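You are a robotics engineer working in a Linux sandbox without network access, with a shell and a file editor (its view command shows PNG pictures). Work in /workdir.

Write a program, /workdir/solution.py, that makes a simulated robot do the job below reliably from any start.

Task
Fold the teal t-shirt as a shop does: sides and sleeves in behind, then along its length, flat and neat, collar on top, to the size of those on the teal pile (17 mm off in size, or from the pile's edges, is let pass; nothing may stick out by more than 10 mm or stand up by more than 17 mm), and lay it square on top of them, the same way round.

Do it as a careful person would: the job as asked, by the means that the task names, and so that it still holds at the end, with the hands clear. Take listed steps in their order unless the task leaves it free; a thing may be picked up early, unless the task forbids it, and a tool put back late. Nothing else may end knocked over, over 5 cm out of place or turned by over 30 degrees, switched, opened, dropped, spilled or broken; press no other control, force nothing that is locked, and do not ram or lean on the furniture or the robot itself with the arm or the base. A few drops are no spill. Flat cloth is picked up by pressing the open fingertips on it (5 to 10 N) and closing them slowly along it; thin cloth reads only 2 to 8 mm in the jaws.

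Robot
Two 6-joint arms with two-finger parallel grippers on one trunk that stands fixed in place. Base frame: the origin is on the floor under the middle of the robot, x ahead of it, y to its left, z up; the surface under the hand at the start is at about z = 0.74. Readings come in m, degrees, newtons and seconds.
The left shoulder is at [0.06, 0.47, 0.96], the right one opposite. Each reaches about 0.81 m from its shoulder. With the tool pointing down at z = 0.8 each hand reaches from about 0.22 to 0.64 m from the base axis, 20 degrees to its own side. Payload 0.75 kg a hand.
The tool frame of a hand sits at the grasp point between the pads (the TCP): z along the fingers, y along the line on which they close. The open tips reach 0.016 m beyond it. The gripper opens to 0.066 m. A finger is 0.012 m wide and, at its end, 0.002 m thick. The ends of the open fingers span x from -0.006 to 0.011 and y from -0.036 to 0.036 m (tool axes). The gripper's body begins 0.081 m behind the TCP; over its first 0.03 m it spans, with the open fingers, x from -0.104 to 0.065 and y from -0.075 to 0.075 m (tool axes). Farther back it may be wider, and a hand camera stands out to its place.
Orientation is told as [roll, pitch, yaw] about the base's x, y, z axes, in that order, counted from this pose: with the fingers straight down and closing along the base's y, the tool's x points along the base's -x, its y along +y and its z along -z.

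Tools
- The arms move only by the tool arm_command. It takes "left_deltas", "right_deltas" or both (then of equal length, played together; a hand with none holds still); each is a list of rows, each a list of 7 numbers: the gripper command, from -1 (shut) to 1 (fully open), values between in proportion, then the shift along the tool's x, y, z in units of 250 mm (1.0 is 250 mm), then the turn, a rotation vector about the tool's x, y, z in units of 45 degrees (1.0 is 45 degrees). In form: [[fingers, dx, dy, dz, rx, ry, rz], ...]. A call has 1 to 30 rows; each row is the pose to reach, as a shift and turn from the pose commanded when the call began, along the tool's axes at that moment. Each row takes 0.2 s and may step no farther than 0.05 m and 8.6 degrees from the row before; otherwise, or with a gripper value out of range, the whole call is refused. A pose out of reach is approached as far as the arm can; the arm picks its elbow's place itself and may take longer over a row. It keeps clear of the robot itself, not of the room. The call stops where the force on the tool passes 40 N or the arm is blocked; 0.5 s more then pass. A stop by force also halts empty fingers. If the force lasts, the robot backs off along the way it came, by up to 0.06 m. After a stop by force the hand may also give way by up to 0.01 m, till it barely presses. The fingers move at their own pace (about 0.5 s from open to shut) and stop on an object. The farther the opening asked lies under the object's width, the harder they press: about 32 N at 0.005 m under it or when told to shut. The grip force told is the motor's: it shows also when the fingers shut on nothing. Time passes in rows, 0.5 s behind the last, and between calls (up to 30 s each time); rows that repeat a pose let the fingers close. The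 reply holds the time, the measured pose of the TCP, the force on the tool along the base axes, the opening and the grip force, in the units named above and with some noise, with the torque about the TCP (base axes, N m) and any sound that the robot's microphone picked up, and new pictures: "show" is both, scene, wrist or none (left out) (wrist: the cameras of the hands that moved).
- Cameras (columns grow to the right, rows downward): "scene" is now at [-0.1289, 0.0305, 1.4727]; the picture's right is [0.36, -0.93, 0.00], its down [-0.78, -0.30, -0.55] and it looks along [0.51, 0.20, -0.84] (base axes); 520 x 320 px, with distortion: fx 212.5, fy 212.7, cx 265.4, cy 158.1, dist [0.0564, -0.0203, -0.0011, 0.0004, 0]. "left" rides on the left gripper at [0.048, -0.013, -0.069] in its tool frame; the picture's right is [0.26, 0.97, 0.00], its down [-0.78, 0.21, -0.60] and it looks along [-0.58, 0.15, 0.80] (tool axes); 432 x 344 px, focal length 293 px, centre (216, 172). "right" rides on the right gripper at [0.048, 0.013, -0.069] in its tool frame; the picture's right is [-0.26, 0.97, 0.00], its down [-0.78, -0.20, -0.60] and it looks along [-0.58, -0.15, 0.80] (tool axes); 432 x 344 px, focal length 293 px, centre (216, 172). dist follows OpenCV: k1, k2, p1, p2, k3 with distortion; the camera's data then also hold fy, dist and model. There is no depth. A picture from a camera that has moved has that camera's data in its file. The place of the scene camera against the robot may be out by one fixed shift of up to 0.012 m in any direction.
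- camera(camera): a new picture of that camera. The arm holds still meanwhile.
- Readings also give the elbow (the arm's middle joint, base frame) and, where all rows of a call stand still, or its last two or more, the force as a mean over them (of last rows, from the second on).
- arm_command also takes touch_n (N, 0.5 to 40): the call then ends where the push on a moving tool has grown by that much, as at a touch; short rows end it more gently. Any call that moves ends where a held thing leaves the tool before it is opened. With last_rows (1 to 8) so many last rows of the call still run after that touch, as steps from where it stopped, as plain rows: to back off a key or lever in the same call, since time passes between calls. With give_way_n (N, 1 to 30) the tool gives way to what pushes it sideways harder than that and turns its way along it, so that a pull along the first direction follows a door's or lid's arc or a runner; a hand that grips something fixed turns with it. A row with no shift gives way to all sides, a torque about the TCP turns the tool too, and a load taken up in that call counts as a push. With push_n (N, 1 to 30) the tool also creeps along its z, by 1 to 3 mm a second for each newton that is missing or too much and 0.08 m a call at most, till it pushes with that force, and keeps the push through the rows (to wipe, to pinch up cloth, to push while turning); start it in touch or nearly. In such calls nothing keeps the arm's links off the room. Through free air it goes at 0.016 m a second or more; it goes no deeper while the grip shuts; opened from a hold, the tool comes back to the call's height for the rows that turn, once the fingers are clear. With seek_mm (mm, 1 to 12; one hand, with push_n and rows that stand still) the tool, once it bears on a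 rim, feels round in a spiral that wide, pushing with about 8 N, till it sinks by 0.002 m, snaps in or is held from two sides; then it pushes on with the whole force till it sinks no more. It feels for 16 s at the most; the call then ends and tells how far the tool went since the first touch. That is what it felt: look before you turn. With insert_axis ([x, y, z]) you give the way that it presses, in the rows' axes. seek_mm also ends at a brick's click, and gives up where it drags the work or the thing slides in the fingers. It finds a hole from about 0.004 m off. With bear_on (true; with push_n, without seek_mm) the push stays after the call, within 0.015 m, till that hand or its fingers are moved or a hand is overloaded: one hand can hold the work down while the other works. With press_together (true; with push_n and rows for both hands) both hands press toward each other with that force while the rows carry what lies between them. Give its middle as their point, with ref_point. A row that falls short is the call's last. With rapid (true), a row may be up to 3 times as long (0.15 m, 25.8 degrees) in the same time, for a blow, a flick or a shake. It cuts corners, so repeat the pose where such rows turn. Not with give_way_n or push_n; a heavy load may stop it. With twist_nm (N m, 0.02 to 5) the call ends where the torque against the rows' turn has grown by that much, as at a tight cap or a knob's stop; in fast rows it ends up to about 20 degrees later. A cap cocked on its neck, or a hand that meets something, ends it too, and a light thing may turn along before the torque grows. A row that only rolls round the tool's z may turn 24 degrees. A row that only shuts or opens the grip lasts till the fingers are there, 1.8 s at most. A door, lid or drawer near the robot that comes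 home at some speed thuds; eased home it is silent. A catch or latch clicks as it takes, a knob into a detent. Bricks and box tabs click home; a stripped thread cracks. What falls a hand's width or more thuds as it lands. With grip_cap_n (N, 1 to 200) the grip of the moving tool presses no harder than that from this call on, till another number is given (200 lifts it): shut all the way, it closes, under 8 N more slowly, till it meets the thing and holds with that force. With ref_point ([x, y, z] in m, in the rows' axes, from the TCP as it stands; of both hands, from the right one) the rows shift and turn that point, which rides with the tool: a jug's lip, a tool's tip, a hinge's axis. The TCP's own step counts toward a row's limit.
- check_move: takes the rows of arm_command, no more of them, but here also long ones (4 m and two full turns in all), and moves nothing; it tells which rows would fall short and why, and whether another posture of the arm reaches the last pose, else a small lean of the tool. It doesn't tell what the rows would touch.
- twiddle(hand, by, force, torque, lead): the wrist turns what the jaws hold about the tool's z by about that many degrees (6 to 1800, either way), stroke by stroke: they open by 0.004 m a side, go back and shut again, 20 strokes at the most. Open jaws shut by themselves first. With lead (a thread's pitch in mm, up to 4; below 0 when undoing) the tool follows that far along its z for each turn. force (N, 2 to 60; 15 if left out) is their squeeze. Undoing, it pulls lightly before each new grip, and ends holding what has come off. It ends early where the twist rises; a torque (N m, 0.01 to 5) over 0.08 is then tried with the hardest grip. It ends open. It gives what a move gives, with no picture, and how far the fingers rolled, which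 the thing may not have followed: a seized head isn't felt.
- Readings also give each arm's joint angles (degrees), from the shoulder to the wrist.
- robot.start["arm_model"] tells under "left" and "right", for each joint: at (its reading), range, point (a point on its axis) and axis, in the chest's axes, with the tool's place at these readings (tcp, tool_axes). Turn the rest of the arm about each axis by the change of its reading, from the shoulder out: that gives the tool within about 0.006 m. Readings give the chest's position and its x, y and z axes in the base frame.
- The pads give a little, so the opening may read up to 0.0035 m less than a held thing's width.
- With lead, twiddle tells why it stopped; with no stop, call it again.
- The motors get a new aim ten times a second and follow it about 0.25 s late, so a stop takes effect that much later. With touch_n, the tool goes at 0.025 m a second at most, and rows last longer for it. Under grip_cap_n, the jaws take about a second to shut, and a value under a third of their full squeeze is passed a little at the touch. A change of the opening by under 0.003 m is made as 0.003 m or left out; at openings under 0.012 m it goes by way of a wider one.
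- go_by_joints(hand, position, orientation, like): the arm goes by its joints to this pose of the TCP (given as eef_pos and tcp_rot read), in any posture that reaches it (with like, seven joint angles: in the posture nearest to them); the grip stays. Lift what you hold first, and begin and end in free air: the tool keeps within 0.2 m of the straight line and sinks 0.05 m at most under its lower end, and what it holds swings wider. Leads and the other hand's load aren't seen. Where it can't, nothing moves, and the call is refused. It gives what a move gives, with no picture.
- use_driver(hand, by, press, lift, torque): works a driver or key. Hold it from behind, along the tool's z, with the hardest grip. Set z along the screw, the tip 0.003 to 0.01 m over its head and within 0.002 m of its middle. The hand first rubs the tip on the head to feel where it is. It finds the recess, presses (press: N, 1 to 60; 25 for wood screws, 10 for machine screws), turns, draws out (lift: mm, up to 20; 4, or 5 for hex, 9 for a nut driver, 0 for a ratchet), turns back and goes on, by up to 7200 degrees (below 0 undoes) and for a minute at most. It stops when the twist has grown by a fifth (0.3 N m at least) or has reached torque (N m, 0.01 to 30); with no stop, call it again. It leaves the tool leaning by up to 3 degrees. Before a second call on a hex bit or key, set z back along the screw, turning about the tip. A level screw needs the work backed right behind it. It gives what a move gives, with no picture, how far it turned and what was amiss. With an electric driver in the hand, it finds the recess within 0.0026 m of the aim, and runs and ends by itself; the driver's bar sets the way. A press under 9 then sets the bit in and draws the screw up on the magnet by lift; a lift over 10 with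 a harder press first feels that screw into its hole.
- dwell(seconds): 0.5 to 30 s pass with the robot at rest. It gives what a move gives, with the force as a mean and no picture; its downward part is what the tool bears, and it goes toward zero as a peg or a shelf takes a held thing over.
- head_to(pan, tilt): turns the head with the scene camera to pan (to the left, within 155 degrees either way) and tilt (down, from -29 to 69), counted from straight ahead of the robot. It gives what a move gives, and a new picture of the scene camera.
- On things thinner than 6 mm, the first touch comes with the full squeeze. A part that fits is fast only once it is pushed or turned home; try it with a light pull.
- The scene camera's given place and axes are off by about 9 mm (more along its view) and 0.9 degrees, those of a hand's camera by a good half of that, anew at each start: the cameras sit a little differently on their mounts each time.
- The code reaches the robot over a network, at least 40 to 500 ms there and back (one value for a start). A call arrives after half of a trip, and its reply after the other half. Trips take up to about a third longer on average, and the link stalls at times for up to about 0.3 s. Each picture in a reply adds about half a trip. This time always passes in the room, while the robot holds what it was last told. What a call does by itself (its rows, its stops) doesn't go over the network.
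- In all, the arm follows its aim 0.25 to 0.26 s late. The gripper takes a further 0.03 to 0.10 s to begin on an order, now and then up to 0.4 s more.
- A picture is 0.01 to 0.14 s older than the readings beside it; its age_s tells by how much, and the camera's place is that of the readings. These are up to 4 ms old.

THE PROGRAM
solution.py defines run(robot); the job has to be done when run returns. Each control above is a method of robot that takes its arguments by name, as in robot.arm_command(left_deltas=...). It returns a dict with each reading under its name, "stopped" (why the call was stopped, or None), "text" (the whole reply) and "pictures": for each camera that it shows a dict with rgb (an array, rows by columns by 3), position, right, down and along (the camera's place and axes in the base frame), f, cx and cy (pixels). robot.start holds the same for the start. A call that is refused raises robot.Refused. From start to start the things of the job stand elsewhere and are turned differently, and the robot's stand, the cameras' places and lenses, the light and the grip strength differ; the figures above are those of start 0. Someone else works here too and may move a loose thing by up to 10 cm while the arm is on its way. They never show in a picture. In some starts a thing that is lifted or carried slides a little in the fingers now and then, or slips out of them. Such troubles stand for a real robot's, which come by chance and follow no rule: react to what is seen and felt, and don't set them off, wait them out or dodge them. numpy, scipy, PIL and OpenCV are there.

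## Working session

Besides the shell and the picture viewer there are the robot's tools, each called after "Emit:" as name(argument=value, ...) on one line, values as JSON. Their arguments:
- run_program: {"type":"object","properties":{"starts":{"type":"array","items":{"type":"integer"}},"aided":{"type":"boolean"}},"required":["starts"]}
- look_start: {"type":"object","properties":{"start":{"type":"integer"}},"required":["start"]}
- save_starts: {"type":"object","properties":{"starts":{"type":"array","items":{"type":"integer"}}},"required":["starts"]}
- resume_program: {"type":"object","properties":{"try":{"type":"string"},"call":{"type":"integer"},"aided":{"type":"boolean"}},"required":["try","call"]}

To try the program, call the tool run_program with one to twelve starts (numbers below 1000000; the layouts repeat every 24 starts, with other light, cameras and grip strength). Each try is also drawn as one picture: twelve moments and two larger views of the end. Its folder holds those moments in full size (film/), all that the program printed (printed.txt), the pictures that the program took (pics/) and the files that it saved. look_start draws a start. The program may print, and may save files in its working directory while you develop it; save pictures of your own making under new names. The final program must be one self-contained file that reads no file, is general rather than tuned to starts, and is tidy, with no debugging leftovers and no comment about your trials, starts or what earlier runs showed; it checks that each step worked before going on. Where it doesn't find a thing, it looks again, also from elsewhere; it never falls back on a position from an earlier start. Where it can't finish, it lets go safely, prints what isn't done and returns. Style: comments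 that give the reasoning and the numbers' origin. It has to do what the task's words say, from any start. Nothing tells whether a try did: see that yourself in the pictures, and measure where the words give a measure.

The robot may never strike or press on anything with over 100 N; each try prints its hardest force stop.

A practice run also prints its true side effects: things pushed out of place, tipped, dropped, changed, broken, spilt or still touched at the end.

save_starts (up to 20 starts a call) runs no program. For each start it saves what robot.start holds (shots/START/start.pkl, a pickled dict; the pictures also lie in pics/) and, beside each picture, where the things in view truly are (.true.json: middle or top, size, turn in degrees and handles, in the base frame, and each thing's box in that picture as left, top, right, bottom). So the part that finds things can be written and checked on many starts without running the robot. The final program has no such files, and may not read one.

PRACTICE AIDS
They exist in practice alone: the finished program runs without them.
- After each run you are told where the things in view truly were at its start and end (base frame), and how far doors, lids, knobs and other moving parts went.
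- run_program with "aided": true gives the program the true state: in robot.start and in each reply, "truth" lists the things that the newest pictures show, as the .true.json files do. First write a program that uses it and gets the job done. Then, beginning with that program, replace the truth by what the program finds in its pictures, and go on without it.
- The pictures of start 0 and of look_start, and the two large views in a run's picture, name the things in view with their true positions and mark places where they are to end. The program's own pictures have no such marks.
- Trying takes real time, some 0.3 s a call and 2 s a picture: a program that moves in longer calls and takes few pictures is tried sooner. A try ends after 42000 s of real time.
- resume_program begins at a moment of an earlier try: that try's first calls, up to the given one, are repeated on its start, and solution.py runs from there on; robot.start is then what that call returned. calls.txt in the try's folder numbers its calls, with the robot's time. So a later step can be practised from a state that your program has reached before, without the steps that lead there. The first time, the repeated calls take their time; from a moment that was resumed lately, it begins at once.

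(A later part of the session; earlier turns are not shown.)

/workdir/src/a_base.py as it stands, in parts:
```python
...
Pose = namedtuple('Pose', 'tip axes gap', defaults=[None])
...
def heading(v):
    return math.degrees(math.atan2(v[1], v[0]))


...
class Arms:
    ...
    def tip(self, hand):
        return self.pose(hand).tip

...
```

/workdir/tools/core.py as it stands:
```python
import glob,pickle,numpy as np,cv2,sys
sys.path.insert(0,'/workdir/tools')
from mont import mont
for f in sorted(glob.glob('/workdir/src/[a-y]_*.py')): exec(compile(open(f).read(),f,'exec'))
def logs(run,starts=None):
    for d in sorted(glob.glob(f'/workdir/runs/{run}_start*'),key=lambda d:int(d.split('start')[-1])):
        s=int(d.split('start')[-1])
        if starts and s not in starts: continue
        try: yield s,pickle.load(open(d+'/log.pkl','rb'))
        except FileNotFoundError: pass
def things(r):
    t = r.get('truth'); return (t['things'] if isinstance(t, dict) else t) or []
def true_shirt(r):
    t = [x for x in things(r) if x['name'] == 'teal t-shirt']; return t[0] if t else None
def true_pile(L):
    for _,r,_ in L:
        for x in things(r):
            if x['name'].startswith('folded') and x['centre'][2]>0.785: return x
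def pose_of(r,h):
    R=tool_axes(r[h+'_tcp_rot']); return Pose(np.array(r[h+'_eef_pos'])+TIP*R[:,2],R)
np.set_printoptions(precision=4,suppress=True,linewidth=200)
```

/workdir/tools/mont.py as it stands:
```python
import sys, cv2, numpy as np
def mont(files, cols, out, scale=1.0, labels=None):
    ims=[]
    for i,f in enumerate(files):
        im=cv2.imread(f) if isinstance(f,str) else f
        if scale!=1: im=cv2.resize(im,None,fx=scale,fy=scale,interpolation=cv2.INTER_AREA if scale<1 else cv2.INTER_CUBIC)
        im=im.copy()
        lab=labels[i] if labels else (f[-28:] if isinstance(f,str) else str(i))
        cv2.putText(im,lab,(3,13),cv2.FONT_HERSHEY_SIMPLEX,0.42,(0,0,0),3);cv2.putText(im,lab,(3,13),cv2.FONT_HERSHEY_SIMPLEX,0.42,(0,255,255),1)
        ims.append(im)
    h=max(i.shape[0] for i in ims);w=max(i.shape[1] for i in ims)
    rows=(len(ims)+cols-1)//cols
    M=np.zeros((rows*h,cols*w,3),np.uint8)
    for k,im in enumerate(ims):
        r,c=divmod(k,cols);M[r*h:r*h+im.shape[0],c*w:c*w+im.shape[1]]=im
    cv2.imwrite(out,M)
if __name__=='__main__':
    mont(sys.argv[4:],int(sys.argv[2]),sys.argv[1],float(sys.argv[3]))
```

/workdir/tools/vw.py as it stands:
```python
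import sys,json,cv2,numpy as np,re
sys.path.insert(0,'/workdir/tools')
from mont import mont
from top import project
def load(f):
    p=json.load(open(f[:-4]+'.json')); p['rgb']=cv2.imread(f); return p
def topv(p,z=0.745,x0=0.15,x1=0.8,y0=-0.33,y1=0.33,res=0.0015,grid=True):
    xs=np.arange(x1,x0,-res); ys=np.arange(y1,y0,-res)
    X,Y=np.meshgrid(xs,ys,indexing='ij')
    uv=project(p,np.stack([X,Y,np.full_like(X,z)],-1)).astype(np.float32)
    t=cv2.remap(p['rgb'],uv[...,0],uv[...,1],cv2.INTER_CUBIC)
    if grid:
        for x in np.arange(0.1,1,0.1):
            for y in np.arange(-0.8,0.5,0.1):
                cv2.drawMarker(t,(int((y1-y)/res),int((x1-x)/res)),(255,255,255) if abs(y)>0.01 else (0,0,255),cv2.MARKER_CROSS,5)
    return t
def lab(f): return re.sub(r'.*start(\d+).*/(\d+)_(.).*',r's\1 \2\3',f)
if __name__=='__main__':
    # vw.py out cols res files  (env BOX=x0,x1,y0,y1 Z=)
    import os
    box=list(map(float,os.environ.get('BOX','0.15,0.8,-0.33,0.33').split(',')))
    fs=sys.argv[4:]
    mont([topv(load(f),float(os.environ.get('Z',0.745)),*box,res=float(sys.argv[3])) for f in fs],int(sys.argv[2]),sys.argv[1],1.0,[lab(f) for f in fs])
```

```bash
cd /workdir && cat > tools/z2.py <<'E'
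exec(open('tools/core.py').read())
for run in ('065','073','084'):
  for s,L in logs(run):
    for i,(t,r,c) in enumerate(L):
        if 'pinch_open_side.pinch' in t and c and 'left' in c and '!' not in t and c['left'][0][2]<0.775:
            p=Pose(*c['left']); w=p.tip-0.216*p.axes[:,2]; b="robot's body" in r['text']
            if b or (p.tip[0]<0.275): print(run,s,i,'BODY' if b else '    ','aim',np.round(p.tip,3),'wrist',np.round(w,3),'rot',r['left_tcp_rot'],'elbow',r['left_elbow'],'F',r['left_contact_force'],'j3',r['left_joint angles'][2])
E
python3 tools/z2.py | cut -c1-220
```

```text
065 144 18      aim [ 0.269 -0.14   0.765] wrist [ 0.231 -0.091  0.972] rot [6.3, -15.8, -72.4] elbow [0.148, 0.189, 1.0429] F [0.3, 0.9, 0.3] j3 0.0
065 144 19      aim [ 0.265 -0.137  0.748] wrist [ 0.227 -0.088  0.955] rot [6.2, -16.0, -72.4] elbow [0.1469, 0.188, 1.0411] F [-0.3, -0.9, 1.3] j3 0.0
065 147 19 BODY aim [ 0.25  -0.149  0.758] wrist [ 0.211 -0.092  0.963] rot [5.8, -16.2, -74.3] elbow [0.1389, 0.186, 1.042] F [0.5, 0.2, 0.9] j3 0.0
065 147 23      aim [ 0.263 -0.155  0.77 ] wrist [ 0.212 -0.096  0.972] rot [9.5, -17.5, -77.0] elbow [0.1338, 0.184, 1.0381] F [-0.1, -1.1, 4.8] j3 0.0
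065 147 24 BODY aim [ 0.267 -0.152  0.759] wrist [ 0.218 -0.1    0.963] rot [9.5, -17.1, -76.8] elbow [0.134, 0.1828, 1.0371] F [-2.5, 5.0, 3.1] j3 0.0
065 147 29      aim [ 0.254 -0.152  0.767] wrist [ 0.22  -0.08   0.967] rot [3.7, -21.1, -73.5] elbow [0.1452, 0.194, 1.0599] F [0.2, -1.4, -0.1] j3 0.0
065 147 33      aim [ 0.263 -0.144  0.764] wrist [ 0.21  -0.108  0.971] rot [11.1, -13.1, -75.8] elbow [0.1359, 0.179, 1.0139] F [0.8, -2.1, 4.3] j3 0.0
065 147 34 BODY aim [ 0.262 -0.145  0.754] wrist [ 0.209 -0.108  0.96 ] rot [11.1, -13.5, -75.9] elbow [0.1359, 0.179, 1.0139] F [0.1, 1.4, 4.3] j3 0.0
065 147 39      aim [ 0.26  -0.153  0.769] wrist [ 0.219 -0.09   0.972] rot [6.1, -19.5, -74.2] elbow [0.1401, 0.1881, 1.0469] F [1.7, -1.4, 0.3] j3 0.0
065 147 40 BODY aim [ 0.256 -0.151  0.754] wrist [ 0.217 -0.094  0.959] rot [6.1, -18.2, -74.0] elbow [0.1399, 0.1861, 1.0401] F [-0.7, 5.7, 3.3] j3 0.0
065 147 44      aim [ 0.272 -0.158  0.773] wrist [ 0.22  -0.093  0.973] rot [9.0, -19.9, -77.5] elbow [0.135, 0.1849, 1.0409] F [0.2, -2.3, 5.8] j3 0.0
065 147 45 BODY aim [ 0.281 -0.154  0.761] wrist [ 0.229 -0.089  0.96 ] rot [9.0, -20.2, -77.6] elbow [0.135, 0.1849, 1.0409] F [-1.7, 0.2, 8.9] j3 0.0
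065 147 50      aim [ 0.263 -0.164  0.771] wrist [ 0.225 -0.078  0.966] rot [3.6, -24.6, -72.9] elbow [0.15, 0.1951, 1.06] F [-0.7, 2.0, -0.3] j3 0.0
065 148 19      aim [ 0.274 -0.122  0.765] wrist [ 0.242 -0.089  0.976] rot [5.6, -10.0, -70.6] elbow [0.153, 0.188, 1.0339] F [-0.3, -1.1, 0.5] j3 0.0
065 150 18      aim [ 0.262 -0.129  0.772] wrist [ 0.228 -0.093  0.982] rot [5.6, -11.0, -73.4] elbow [0.1429, 0.1871, 1.042] F [-0.7, 0.1, 0.9] j3 0.0
065 150 19      aim [ 0.261 -0.125  0.756] wrist [ 0.229 -0.097  0.968] rot [5.6, -10.0, -73.4] elbow [0.1438, 0.1849, 1.0342] F [-2.3, 8.9, 8.8] j3 0.0
065 150 23      aim [ 0.264 -0.132  0.771] wrist [ 0.22  -0.101  0.98 ] rot [9.1, -10.8, -74.3] elbow [0.1397, 0.183, 1.0291] F [1.6, 1.4, 8.0] j3 0.0
065 150 24 BODY aim [ 0.265 -0.13   0.757] wrist [ 0.223 -0.106  0.967] rot [9.1, -10.3, -74.0] elbow [0.1411, 0.1819, 1.0231] F [-1.1, 8.1, 9.6] j3 0.0
065 151 18      aim [ 0.275 -0.145  0.773] wrist [ 0.232 -0.084  0.976] rot [5.6, -17.0, -71.5] elbow [0.1501, 0.1891, 1.042] F [1.8, -3.4, -1.6] j3 0.0
065 151 19      aim [ 0.274 -0.146  0.77 ] wrist [ 0.232 -0.085  0.973] rot [5.6, -17.1, -71.5] elbow [0.149, 0.1889, 1.0421] F [-0.4, 0.7, -0.5] j3 0.0
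065 152 18      aim [ 0.267 -0.155  0.77 ] wrist [ 0.224 -0.086  0.97 ] rot [6.0, -20.0, -73.1] elbow [0.144, 0.188, 1.043] F [0.4, -2.2, -0.2] j3 0.0
065 152 19      aim [ 0.266 -0.156  0.762] wrist [ 0.222 -0.087  0.962] rot [6.0, -20.3, -73.0] elbow [0.145, 0.1879, 1.0419] F [-0.7, 2.3, 1.5] j3 0.0
065 152 23      aim [ 0.263 -0.166  0.774] wrist [ 0.208 -0.096  0.971] rot [9.0, -21.5, -73.9] elbow [0.1411, 0.185, 1.0361] F [5.2, -5.4, 1.3] j3 0.0
065 152 24 BODY aim [ 0.252 -0.169  0.764] wrist [ 0.198 -0.098  0.961] rot [9.0, -21.6, -73.5] elbow [0.1411, 0.185, 1.0361] F [5.2, -4.1, 4.6] j3 0.0
065 152 34 BODY aim [ 0.238 -0.18   0.772] wrist [ 0.176 -0.111  0.968] rot [13.1, -19.3, -74.9] elbow [0.139, 0.182, 1.024] F [3.0, -4.7, -0.6] j3 0.0
065 153 18      aim [ 0.274 -0.125  0.771] wrist [ 0.241 -0.091  0.982] rot [5.3, -10.0, -71.8] elbow [0.1489, 0.1879, 1.0379] F [-0.2, 4.9, 0.8] j3 0.0
065 153 19      aim [ 0.274 -0.124  0.759] wrist [ 0.241 -0.09   0.97 ] rot [5.3, -10.3, -71.9] elbow [0.1503, 0.1871, 1.0331] F [0.4, 1.7, 0.1] j3 0.0
065 154 18      aim [ 0.27  -0.145  0.766] wrist [ 0.23  -0.089  0.97 ] rot [6.2, -17.1, -72.8] elbow [0.1459, 0.188, 1.0422] F [0.9, -1.0, 0.3] j3 0.0
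065 154 19 BODY aim [ 0.267 -0.145  0.755] wrist [ 0.226 -0.089  0.96 ] rot [6.2, -17.2, -72.9] elbow [0.1451, 0.1881, 1.0409] F [0.4, -0.2, 0.4] j3 0.0
065 155 18      aim [ 0.274 -0.171  0.773] wrist [ 0.222 -0.076  0.96 ] rot [6.5, -26.8, -73.4] elbow [0.1452, 0.191, 1.053] F [1.2, -2.0, 1.3] j3 0.0
065 155 19      aim [ 0.27  -0.175  0.77 ] wrist [ 0.219 -0.08   0.957] rot [6.4, -27.5, -73.7] elbow [0.142, 0.19, 1.0531] F [-1.0, 3.3, -0.2] j3 0.0
065 155 23      aim [ 0.267 -0.169  0.771] wrist [ 0.21  -0.092  0.965] rot [9.3, -23.2, -74.6] elbow [0.138, 0.1859, 1.042] F [-0.2, -2.6, -1.9] j3 0.0
065 155 24 BODY aim [ 0.266 -0.168  0.764] wrist [ 0.211 -0.098  0.961] rot [9.3, -22.7, -74.6] elbow [0.138, 0.1859, 1.042] F [-0.8, 2.7, 0.4] j3 0.0
065 155 28      aim [ 0.275 -0.159  0.773] wrist [ 0.234 -0.075  0.968] rot [3.1, -25.6, -72.4] elbow [0.1471, 0.195, 1.0609] F [1.1, -2.5, 0.6] j3 0.0
073 172 18      aim [ 0.265 -0.145  0.775] wrist [ 0.226 -0.089  0.98 ] rot [5.7, -16.2, -72.9] elbow [0.1479, 0.19, 1.047] F [1.1, 0.7, -0.5] j3 0.0
073 172 19      aim [ 0.261 -0.146  0.764] wrist [ 0.221 -0.09   0.969] rot [5.8, -17.1, -72.6] elbow [0.1481, 0.1899, 1.0449] F [0.8, 0.5, 2.5] j3 0.0
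073 172 29      aim [ 0.264 -0.15   0.772] wrist [ 0.228 -0.079  0.972] rot [4.3, -19.2, -72.4] elbow [0.154, 0.1951, 1.055] F [1.5, -2.7, -0.3] j3 0.0
073 175 18      aim [ 0.263 -0.155  0.774] wrist [ 0.219 -0.085  0.974] rot [6.0, -19.4, -73.0] elbow [0.144, 0.1889, 1.0459] F [3.0, -5.1, -1.9] j3 0.0
073 175 19      aim [ 0.258 -0.157  0.772] wrist [ 0.214 -0.088  0.972] rot [6.1, -19.3, -72.7] elbow [0.144, 0.1889, 1.0459] F [1.1, 2.2, -1.2] j3 0.0
073 176 18      aim [ 0.272 -0.156  0.772] wrist [ 0.229 -0.088  0.972] rot [6.1, -20.3, -73.0] elbow [0.147, 0.1891, 1.0429] F [0.2, -2.5, -0.4] j3 0.0
073 176 19      aim [ 0.268 -0.156  0.762] wrist [ 0.225 -0.087  0.962] rot [6.2, -21.1, -73.1] elbow [0.1447, 0.1879, 1.0419] F [0.0, -0.8, 0.2] j3 0.0
073 177 18      aim [ 0.265 -0.13   0.774] wrist [ 0.232 -0.096  0.985] rot [5.5, -9.9, -71.9] elbow [0.1472, 0.186, 1.0338] F [-2.1, 4.5, 0.9] j3 0.0
073 177 19      aim [ 0.261 -0.132  0.761] wrist [ 0.228 -0.097  0.972] rot [5.5, -10.0, -72.2] elbow [0.1459, 0.1841, 1.027] F [-0.2, 1.8, 1.6] j3 0.0
073 178 18      aim [ 0.272 -0.144  0.773] wrist [ 0.232 -0.088  0.978] rot [5.7, -16.9, -73.3] elbow [0.1459, 0.1892, 1.0461] F [0.5, -0.4, 0.3] j3 0.0
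073 178 19      aim [ 0.271 -0.141  0.757] wrist [ 0.232 -0.086  0.962] rot [5.8, -16.9, -73.6] elbow [0.1459, 0.1889, 1.045] F [-0.2, -0.6, 1.5] j3 0.0
073 180 18      aim [ 0.271 -0.161  0.775] wrist [ 0.226 -0.086  0.972] rot [6.0, -21.9, -74.0] elbow [0.1449, 0.1899, 1.0489] F [0.6, -2.3, -1.3] j3 0.0
073 180 19 BODY aim [ 0.268 -0.161  0.764] wrist [ 0.224 -0.085  0.962] rot [6.0, -22.5, -74.0] elbow [0.1441, 0.19, 1.0491] F [1.1, -0.7, 0.7] j3 0.0
073 181 18      aim [ 0.272 -0.138  0.771] wrist [ 0.235 -0.089  0.978] rot [5.6, -14.1, -72.7] elbow [0.1478, 0.187, 1.037] F [1.4, -3.7, -0.5] j3 0.0
073 181 19      aim [ 0.272 -0.137  0.765] wrist [ 0.235 -0.088  0.972] rot [5.6, -14.2, -72.6] elbow [0.1478, 0.187, 1.037] F [0.5, -3.1, 0.1] j3 0.0
073 181 23      aim [ 0.264 -0.15   0.774] wrist [ 0.214 -0.1    0.978] rot [9.0, -14.9, -73.8] elbow [0.1401, 0.1831, 1.027] F [1.9, -5.6, -0.6] j3 0.0
073 181 24      aim [ 0.262 -0.155  0.773] wrist [ 0.212 -0.104  0.977] rot [9.1, -15.8, -74.0] elbow [0.138, 0.1821, 1.0261] F [-2.3, 5.3, 1.0] j3 0.0
073 181 29      aim [ 0.267 -0.144  0.766] wrist [ 0.233 -0.079  0.969] rot [3.1, -19.7, -72.3] elbow [0.1461, 0.1938, 1.0591] F [-0.1, 1.8, -0.2] j3 0.0
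084 187 19      aim [ 0.275 -0.146  0.759] wrist [ 0.231 -0.083  0.962] rot [6.3, -18.9, -72.3] elbow [0.1489, 0.1909, 1.0489] F [0.5, -2.1, 0.8] j3 0.0
084 192 18      aim [ 0.27  -0.139  0.771] wrist [ 0.233 -0.09   0.978] rot [5.6, -14.2, -73.6] elbow [0.1438, 0.189, 1.0471] F [-1.5, 4.3, 0.8] j3 0.0
084 192 19      aim [ 0.273 -0.137  0.758] wrist [ 0.236 -0.088  0.965] rot [5.6, -14.7, -73.6] elbow [0.146, 0.1881, 1.0409] F [0.0, 1.5, 0.6] j3 0.0
084 196 18      aim [ 0.264 -0.144  0.775] wrist [ 0.225 -0.088  0.98 ] rot [6.0, -16.6, -73.2] elbow [0.1459, 0.191, 1.051] F [0.0, -1.8, -0.3] j3 0.0
084 196 19 BODY aim [ 0.26  -0.141  0.76 ] wrist [ 0.223 -0.092  0.967] rot [6.0, -15.7, -72.9] elbow [0.1461, 0.1898, 1.047] F [-0.6, 6.7, 9.0] j3 0.0
084 196 23      aim [ 0.273 -0.144  0.77 ] wrist [ 0.227 -0.101  0.976] rot [8.7, -13.7, -75.2] elbow [0.1412, 0.1819, 1.025] F [0.7, -1.4, 7.1] j3 0.0
084 196 24 BODY aim [ 0.274 -0.142  0.755] wrist [ 0.227 -0.098  0.961] rot [8.8, -14.9, -75.4] elbow [0.1409, 0.183, 1.0282] F [1.1, 0.0, 9.9] j3 0.0
084 196 29      aim [ 0.275 -0.142  0.771] wrist [ 0.242 -0.077  0.974] rot [3.8, -18.5, -72.9] elbow [0.1522, 0.1942, 1.054] F [1.1, -1.4, 0.9] j3 0.0
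084 199 18      aim [ 0.27  -0.16   0.773] wrist [ 0.225 -0.085  0.97 ] rot [6.0, -22.1, -73.2] elbow [0.1451, 0.1891, 1.0462] F [0.4, -2.6, -0.4] j3 0.0
084 199 19      aim [ 0.268 -0.157  0.763] wrist [ 0.225 -0.089  0.963] rot [5.8, -19.9, -72.8] elbow [0.1451, 0.188, 1.041] F [-1.8, 4.8, -0.8] j3 0.0
```

```bash
cd /workdir && cat > tools/z3.py <<'E'
exec(open('tools/core.py').read())
for run in sys.argv[1].split(','):
  for s,L in logs(run):
    for i,(t,r,c) in enumerate(L):
        if 'spread.let_go' in t and true_shirt(r):
            T=true_shirt(r); c4=np.array(T['own_corners'])[:,:2]; h=sorted(c4[:2].tolist(),key=lambda p:p[1]); sh=sorted(c4[2:].tolist(),key=lambda p:p[1])
            nx=[(t2,r2) for t2,r2,_ in L[i:i+8] if 'pinch_open_side.pinch!' in t2]
            print(run,s,i,'hemR',h[0],'hemL',h[1],'heading',round(heading(np.array(h[1])-h[0])-90,1),'cuffR',sh[0],'cuffL',sh[1], nx and (nx[0][1]['right_tcp_rot'],nx[0][1]['right_finger_gap'],nx[0][1]['left_tcp_rot'],nx[0][1]['left_finger_gap']))
E
python3 tools/z3.py 073,084 | cut -c1-220; BOX=0.18,0.75,-0.25,0.36 python3 tools/pics.py /tmp/a.png 6 1.0 084 'top:spread.let_go:0'
```

```text
073 172 16 hemR [0.567, -0.095] hemL [0.601, 0.223] heading -6.1 cuffR [0.278, -0.15] cuffL [0.372, 0.281] ([-0.3, -18.4, 20.2], 0.0031, [5.8, -17.1, -72.4], 0.0)
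073 173 16 hemR [0.593, -0.082] hemL [0.622, 0.238] heading -5.2 cuffR [0.312, -0.131] cuffL [0.409, 0.307] ([0.3, -26.5, 19.3], 0.0029, [6.0, -22.1, -71.7], 0.0032)
073 174 16 hemR [0.598, -0.081] hemL [0.627, 0.244] heading -5.1 cuffR [0.302, -0.14] cuffL [0.426, 0.313] ([0.4, -28.7, 21.0], 0.0025, [6.2, -15.8, -71.1], 0.0031)
073 175 16 hemR [0.566, -0.1] hemL [0.611, 0.218] heading -8.1 cuffR [0.275, -0.144] cuffL [0.414, 0.268] ([0.0, -15.9, 19.7], 0.0022, [5.8, -21.0, -72.8], 0.0016)
073 176 16 hemR [0.572, -0.096] hemL [0.608, 0.223] heading -6.4 cuffR [0.288, -0.151] cuffL [0.443, 0.297] ([0.1, -18.0, 20.0], 0.0027, [6.5, -21.9, -73.4], 0.0025)
073 177 16 hemR [0.552, -0.088] hemL [0.614, 0.229] heading -11.1 cuffR [0.274, -0.116] cuffL [0.411, 0.274] ([0.3, -15.9, 20.5], 0.0045, [5.9, -11.3, -72.2], 0.0022)
073 178 16 hemR [0.573, -0.081] hemL [0.605, 0.239] heading -5.7 cuffR [0.282, -0.134] cuffL [0.405, 0.262] ([0.4, -22.5, 20.5], 0.0024, [6.1, -17.4, -73.5], 0.0028)
073 179 16 hemR [0.601, -0.082] hemL [0.634, 0.241] heading -5.8 cuffR [0.313, -0.133] cuffL [0.373, 0.303] ([0.5, -30.9, 19.7], 0.0029, [6.0, -24.9, -71.9], 0.0023)
073 180 16 hemR [0.571, -0.095] hemL [0.595, 0.228] heading -4.2 cuffR [0.275, -0.145] cuffL [0.354, 0.255] ([-0.3, -18.2, 20.4], 0.0026, [6.1, -23.2, -74.1], 0.0031)
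073 181 16 hemR [0.575, -0.083] hemL [0.617, 0.234] heading -7.5 cuffR [0.277, -0.127] cuffL [0.403, 0.277] ([0.2, -21.7, 20.1], 0.0049, [5.8, -15.4, -72.5], 0.0065)
073 182 16 hemR [0.588, -0.106] hemL [0.637, 0.213] heading -8.7 cuffR [0.294, -0.133] cuffL [0.386, 0.291] ([0.2, -20.7, 19.7], 0.0029, [6.4, -10.3, -70.8], 0.0022)
073 183 16 hemR [0.598, -0.08] hemL [0.629, 0.24] heading -5.5 cuffR [0.306, -0.144] cuffL [0.432, 0.312] ([0.3, -30.3, 20.4], 0.0029, [6.0, -25.2, -72.3], 0.0032)
084 184 16 hemR [0.582, -0.088] hemL [0.624, 0.23] heading -7.5 cuffR [0.288, -0.132] cuffL [0.416, 0.283] ([0.2, -21.0, 19.9], 0.0032, [5.5, -17.6, -72.1], 0.0032)
084 185 16 hemR [0.606, -0.077] hemL [0.628, 0.248] heading -3.9 cuffR [0.303, -0.131] cuffL [0.408, 0.305] ([0.6, -30.4, 20.3], 0.0029, [6.3, -12.4, -70.6], 0.0022)
084 186 16 hemR [0.585, -0.086] hemL [0.625, 0.234] heading -7.1 cuffR [0.288, -0.129] cuffL [0.397, 0.297] ([-0.2, -24.6, 19.8], 0.002, [5.8, -21.2, -72.2], 0.002)
084 187 16 hemR [0.581, -0.091] hemL [0.626, 0.224] heading -8.1 cuffR [0.292, -0.134] cuffL [0.379, 0.29] ([0.2, -23.9, 19.8], 0.003, [6.3, -19.9, -72.4], 0.003)
084 192 16 hemR [0.555, -0.108] hemL [0.618, 0.21] heading -11.2 cuffR [0.279, -0.138] cuffL [0.429, 0.279] ([0.3, -12.0, 19.8], 0.0027, [5.9, -15.5, -73.7], 0.003)
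084 193 16 hemR [0.589, -0.093] hemL [0.627, 0.229] heading -6.7 cuffR [0.295, -0.141] cuffL [0.409, 0.273] ([0.5, -24.7, 20.0], 0.003, [5.9, -13.4, -71.1], 0.0017)
084 194 16 hemR [0.622, -0.08] hemL [0.64, 0.244] heading -3.2 cuffR [0.31, -0.137] cuffL [0.409, 0.305] ([0.5, -36.5, 19.4], 0.0029, [6.6, -12.8, -70.9], 0.0026)
084 195 16 hemR [0.559, -0.101] hemL [0.595, 0.221] heading -6.4 cuffR [0.279, -0.148] cuffL [0.388, 0.25] ([0.0, -13.6, 20.0], 0.0028, [5.4, -26.2, -73.6], 0.002)
084 196 16 hemR [0.557, -0.101] hemL [0.598, 0.22] heading -7.3 cuffR [0.271, -0.147] cuffL [0.369, 0.284] ([-0.2, -14.6, 20.2], 0.0026, [5.8, -15.7, -72.3], 0.0)
084 197 16 hemR [0.6, -0.075] hemL [0.625, 0.244] heading -4.5 cuffR [0.305, -0.131] cuffL [0.399, 0.285] ([0.2, -32.4, 19.3], 0.0033, [6.2, -19.6, -71.0], 0.003)
084 198 16 hemR [0.577, -0.085] hemL [0.619, 0.236] heading -7.5 cuffR [0.285, -0.126] cuffL [0.417, 0.28] ([0.3, -20.6, 20.5], 0.0024, [6.3, -15.5, -72.2], 0.0024)
084 199 16 hemR [0.568, -0.096] hemL [0.598, 0.227] heading -5.3 cuffR [0.278, -0.148] cuffL [0.427, 0.277] ([0.0, -17.9, 19.9], 0.0032, [5.9, -21.1, -72.8], 0.0035)
```

View /tmp/a.png

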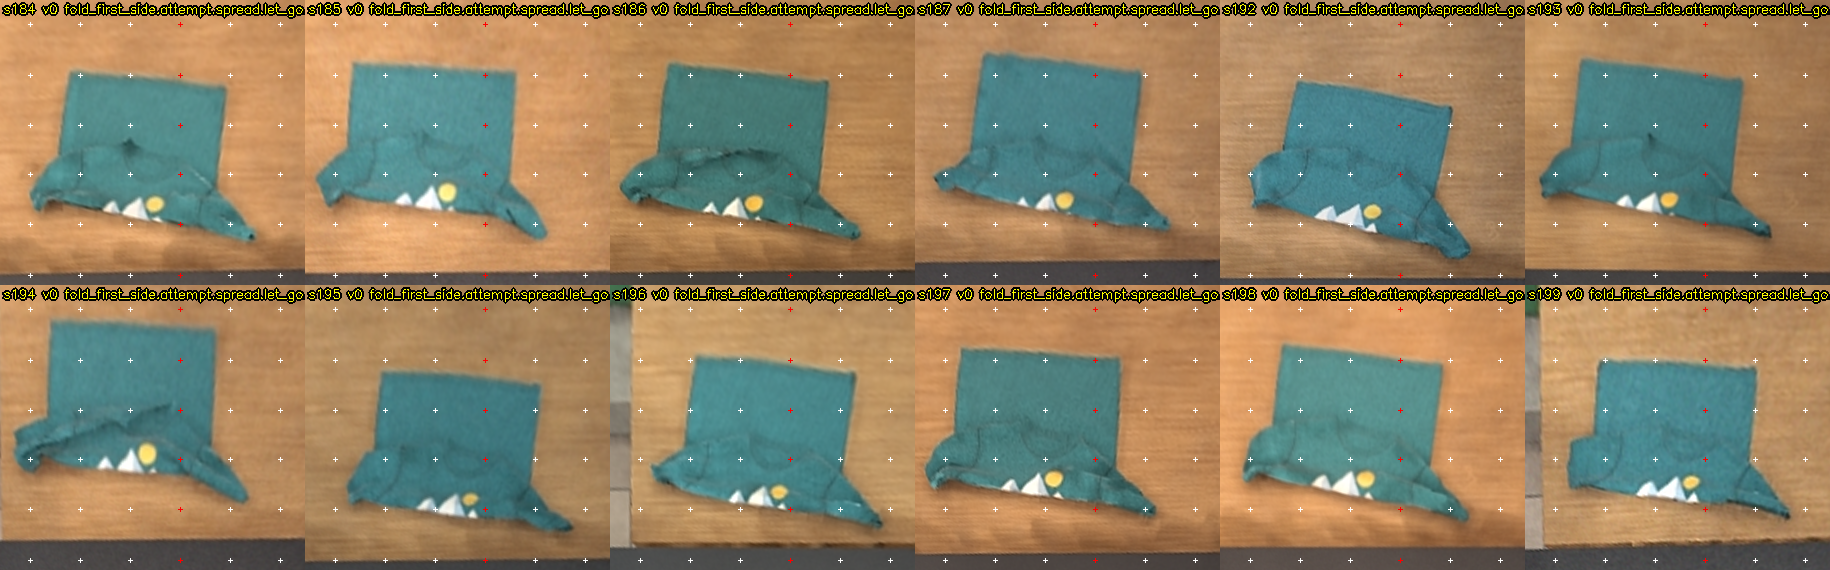

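```bash
cd /workdir && cat tools/y7.py; python3 tools/y7.py 084 last
```

```text
exec(open('tools/y2.py').read().split("if __name__")[0])
mm=lambda v:np.round(1000*np.asarray(v)).astype(int)
ims=[];labs=[]
def draw(W,g,h,lab):
    u,v=np.meshgrid(np.arange(0.15,-0.15,-0.0008),np.arange(0.13,-0.13,-0.0008),indexing='ij'); G=g.origin+u[...,None]*g.along+v[...,None]*g.across
    im=np.ascontiguousarray(np.clip(W.colours(G,h)*1.2,0,255).astype(np.uint8)[...,::-1])
    for m,c in ((0,(0,255,255)),(0.01,(0,0,255))):
        cv2.rectangle(im,(round((0.13-0.0945-m)/0.0008),round((0.15-0.1145-m)/0.0008)),(round((0.13+0.0945+m)/0.0008),round((0.15+0.1145+m)/0.0008)),c,1)
    ims.append(im); labs.append(lab)
mode=sys.argv[2] if len(sys.argv)>2 else 'last'
for run in sys.argv[1].split(','):
  for s,L in logs(run,list(map(int,sys.argv[3].split(','))) if len(sys.argv)>3 else None):
    corr=pickle.load(open(f'/workdir/runs/{run}_start{s}/state.pkl','rb'))[0]
    downs=[i for i,(t,r,_) in enumerate(L) if 'from_above' in t and 'right' in (r.get('pictures') or {})]
    g=None
    for n,i in enumerate(downs):
        V=View(L[i][1]['pictures']['right'],corr['right']); h=PILE_HEIGHT+(0.013 if n else 0)
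        F=[x for x in folded_shirts(V,grid_round(BENCH.origin,0.2,0.001),h) if x[0].near(BENCH,0.1,25)]
        if not F: print(run,s,i,'NONE'); continue
        if g is None: g=F[0][0]
        o=F[0][1]; q=g.of(o); pl=np.arange(-0.1,0.101,0.025); T=true_shirt(L[i][1])
        print(run,s,i,'top',T and mm(T['top_z']-0.802),'size',mm(np.ptp(q,axis=0)),'mid',mm((q.min(0)+q.max(0))/2),'over',mm(np.max(np.abs(q)-(0.1145,0.0945))),'print',np.round(np.array(g.way_to(F[0][0]))*(1000,1000,1)),'L',mm(g.rim(o,1,pl)-0.0945),'R',mm(g.rim(o,-1,pl)-0.0945))
        if mode=='all' or (mode=='laid' and n) or i==downs[-1] or (mode=='ends' and n==1) or (mode=='pile' and n==0): draw(V,g,h,f'{run} {s}.{i}')
mont(ims,min(6,len(ims)),'/tmp/a.png',1.0,labs)
084 186 73 top -23 size [216 179] mid [-3 -3] over -2 print [0. 0. 0.] L [-94 -94 -10  -9  -8  -8  -9  -9 -36] R [-10  -7  -6  -4  -3  -2  -3  -3 -37]
084 186 85 top 40 size [237 195] mid [ -6 -10] over 13 print [ 11. -16.  -5.] L [ -7 -10 -14 -12 -12 -12 -12 -13 -23] R [  1   5   9  13  12   8   6   2 -20]
084 186 97 top 33 size [236 194] mid [ -4 -11] over 14 print [  9. -17.  -4.] L [ -9 -11 -14 -13 -13 -13 -13 -13 -24] R [ -1   7  10  13  13   7   8   5 -17]
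084 186 111 top 30 size [240 197] mid [ -6 -12] over 16 print [  5. -21.  -5.] L [ -8 -10 -14 -12 -12 -11 -13 -12 -27] R [  1   4   9  13  14  12  11   7 -14]
084 186 117 top 30 size [240 197] mid [ -6 -12] over 16 print [  6. -19.  -5.] L [ -8 -10 -14 -13 -12 -12 -13 -13 -27] R [  1   7   9  13  14  11  10   7 -14]
084 187 73 top -21 size [219 180] mid [-2 -3] over -1 print [0. 0. 0.] L [-11  -8  -8  -8  -8  -8  -9  -9 -26] R [-11  -7  -6  -5  -3  -2  -2  -1 -33]
084 187 85 top 37 size [246 215] mid [2 7] over 19 print [11. -9. -4.] L [ 1  8 16 11  5 11 19 18  2] R [-15  -9  -8  -5  -2   3  -1  -2 -12]
084 187 97 top 35 size [249 214] mid [-1  7] over 20 print [  9. -12.  -4.] L [ 1  8 16 11  5 12 19 18  0] R [-15  -9  -8  -4  -2   4  -1  -1 -11]
084 187 111 top 33 size [249 213] mid [-1  6] over 18 print [  7. -14.  -4.] L [ 2  9 15  9  3 13 18 16 -6] R [-15 -10  -8  -4  -2   5   0   1 -10]
084 187 117 top 33 size [248 215] mid [0 4] over 17 print [  8. -15.  -4.] L [ 1  8  9  3 -4  6 17 14 -6] R [-15  -9  -8  -2   0   8   4   3  -8]
084 192 67 top -27 size [217 179] mid [-4 -1] over -2 print [0. 0. 0.] L [-13  -9  -9  -7  -7  -7  -7  -7 -34] R [-11  -8  -8  -6  -5  -4  -5  -5 -37]
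084 192 79 top 39 size [230 190] mid [-14   8] over 14 print [ 1. 10.  4.] L [  1   0   2   4   6   8   7   5 -26] R [-11  -9 -11  -9  -8  -7  -8  -8 -45]
084 192 91 top 33 size [234 191] mid [-13   8] over 15 print [-1.  8.  4.] L [ -2  -1   1   4   6   9   8   5 -26] R [-12  -9 -10  -9  -8  -7  -8  -8 -44]
084 192 105 top 33 size [234 192] mid [-14   9] over 17 print [-4.  4.  3.] L [ -2  -3   0   5   6   9   9   5 -27] R [-11  -8  -9  -9  -9  -7  -8  -8 -44]
084 192 111 top 33 size [232 191] mid [-15   9] over 17 print [-5.  2.  3.] L [ -2  -3   0   4   7   9   9   4 -30] R [-12  -9 -10 -10  -9  -8  -8  -8 -45]
084 193 73 top -22 size [214 178] mid [-3 -4] over -2 print [0. 0. 0.] L [-15 -12 -11 -10 -10 -10 -10 -10 -39] R [-10  -7  -6  -4  -4  -2  -2  -3 -37]
084 193 85 top 36 size [231 208] mid [-15  -1] over 16 print [-3. 16.  6.] L [ -5  -5  -3   1   3   7   9   2 -26] R [ -6   0   1   7  10   8   0  -6 -43]
084 193 97 top 32 size [232 207] mid [-15  -1] over 16 print [-5. 14.  7.] L [ -7  -6  -3   2   2   6   7   4 -20] R [ -6   1   2   7  10   8   1  -6 -43]
084 193 111 top 29 size [232 207] mid [-16  -2] over 18 print [-8. 11.  7.] L [ -8  -7  -4   2   2   6   7   4 -22] R [ -6   1   4   8  10   9   2  -5 -43]
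084 193 117 top 29 size [233 207] mid [-15  -2] over 18 print [-7. 14.  7.] L [ -7  -6  -2   0  -1   6   7   5 -21] R [ -6   1   4   9  10   9   3  -5 -43]
084 194 79 top -23 size [218 180] mid [-3 -3] over -1 print [0. 0. 0.] L [-13 -10 -10  -8  -8  -8  -8  -9 -33] R [-10  -6  -6  -3  -3  -1  -2  -1 -35]
084 194 91 top 40 size [227 194] mid [-10   7] over 10 print [ 5. 15.  7.] L [  0  -4   0   3   5   8  10   9 -44] R [ -8  -7  -7  -7  -6  -5  -5  -5 -42]
084 194 103 top 36 size [231 195] mid [-10   8] over 11 print [ 2. 15.  8.] L [ -3  -3   0   3   6   8  10   9 -44] R [ -9  -8  -7  -7  -6  -5  -5  -6 -42]
084 194 117 top 32 size [232 193] mid [-11   7] over 12 print [-0.  9.  7.] L [ -3  -2   0   3   5   7   8   8 -44] R [ -9  -8  -6  -6  -6  -5  -6  -6 -42]
084 194 123 top 31 size [230 192] mid [-12   6] over 12 print [-1.  9.  7.] L [ -3  -2  -1   2   4   6   7   6 -44] R [ -9  -8  -5  -5  -6  -5  -5  -5 -42]
084 196 88 top -28 size [215 253] mid [-2 32] over 64 print [0. 0. 0.] L [-11  -8 -10  -9  64  63  63  62  62] R [-10  -5  -4  -2  -1   0   0   0 -36]
084 196 100 top 36 size [234 209] mid [-3 -5] over 15 print [ 15. -17.   7.] L [ -1   3  -3  -8 -14 -11   4  -3 -28] R [ 4  4  6  8  9 15 14  4 -4]
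084 196 112 top 30 size [235 209] mid [-4 -5] over 15 print [ 13. -18.   7.] L [  1   3  -3  -8 -14 -11   3  -5 -32] R [ 3  4  6  7  9 15 12  5 -4]
084 196 126 top 31 size [237 207] mid [-4 -5] over 14 print [ 11. -22.   6.] L [  0  -5  -9 -14 -20 -12   3  -5 -32] R [ 4  5  6  8 10 14 12  7 -4]
084 196 132 top 31 size [236 208] mid [-4 -5] over 15 print [ 12. -22.   6.] L [ -4  -8 -14 -18 -24   4   2  -6 -32] R [ 5  5  7  9 10 15 13  7 -3]
```

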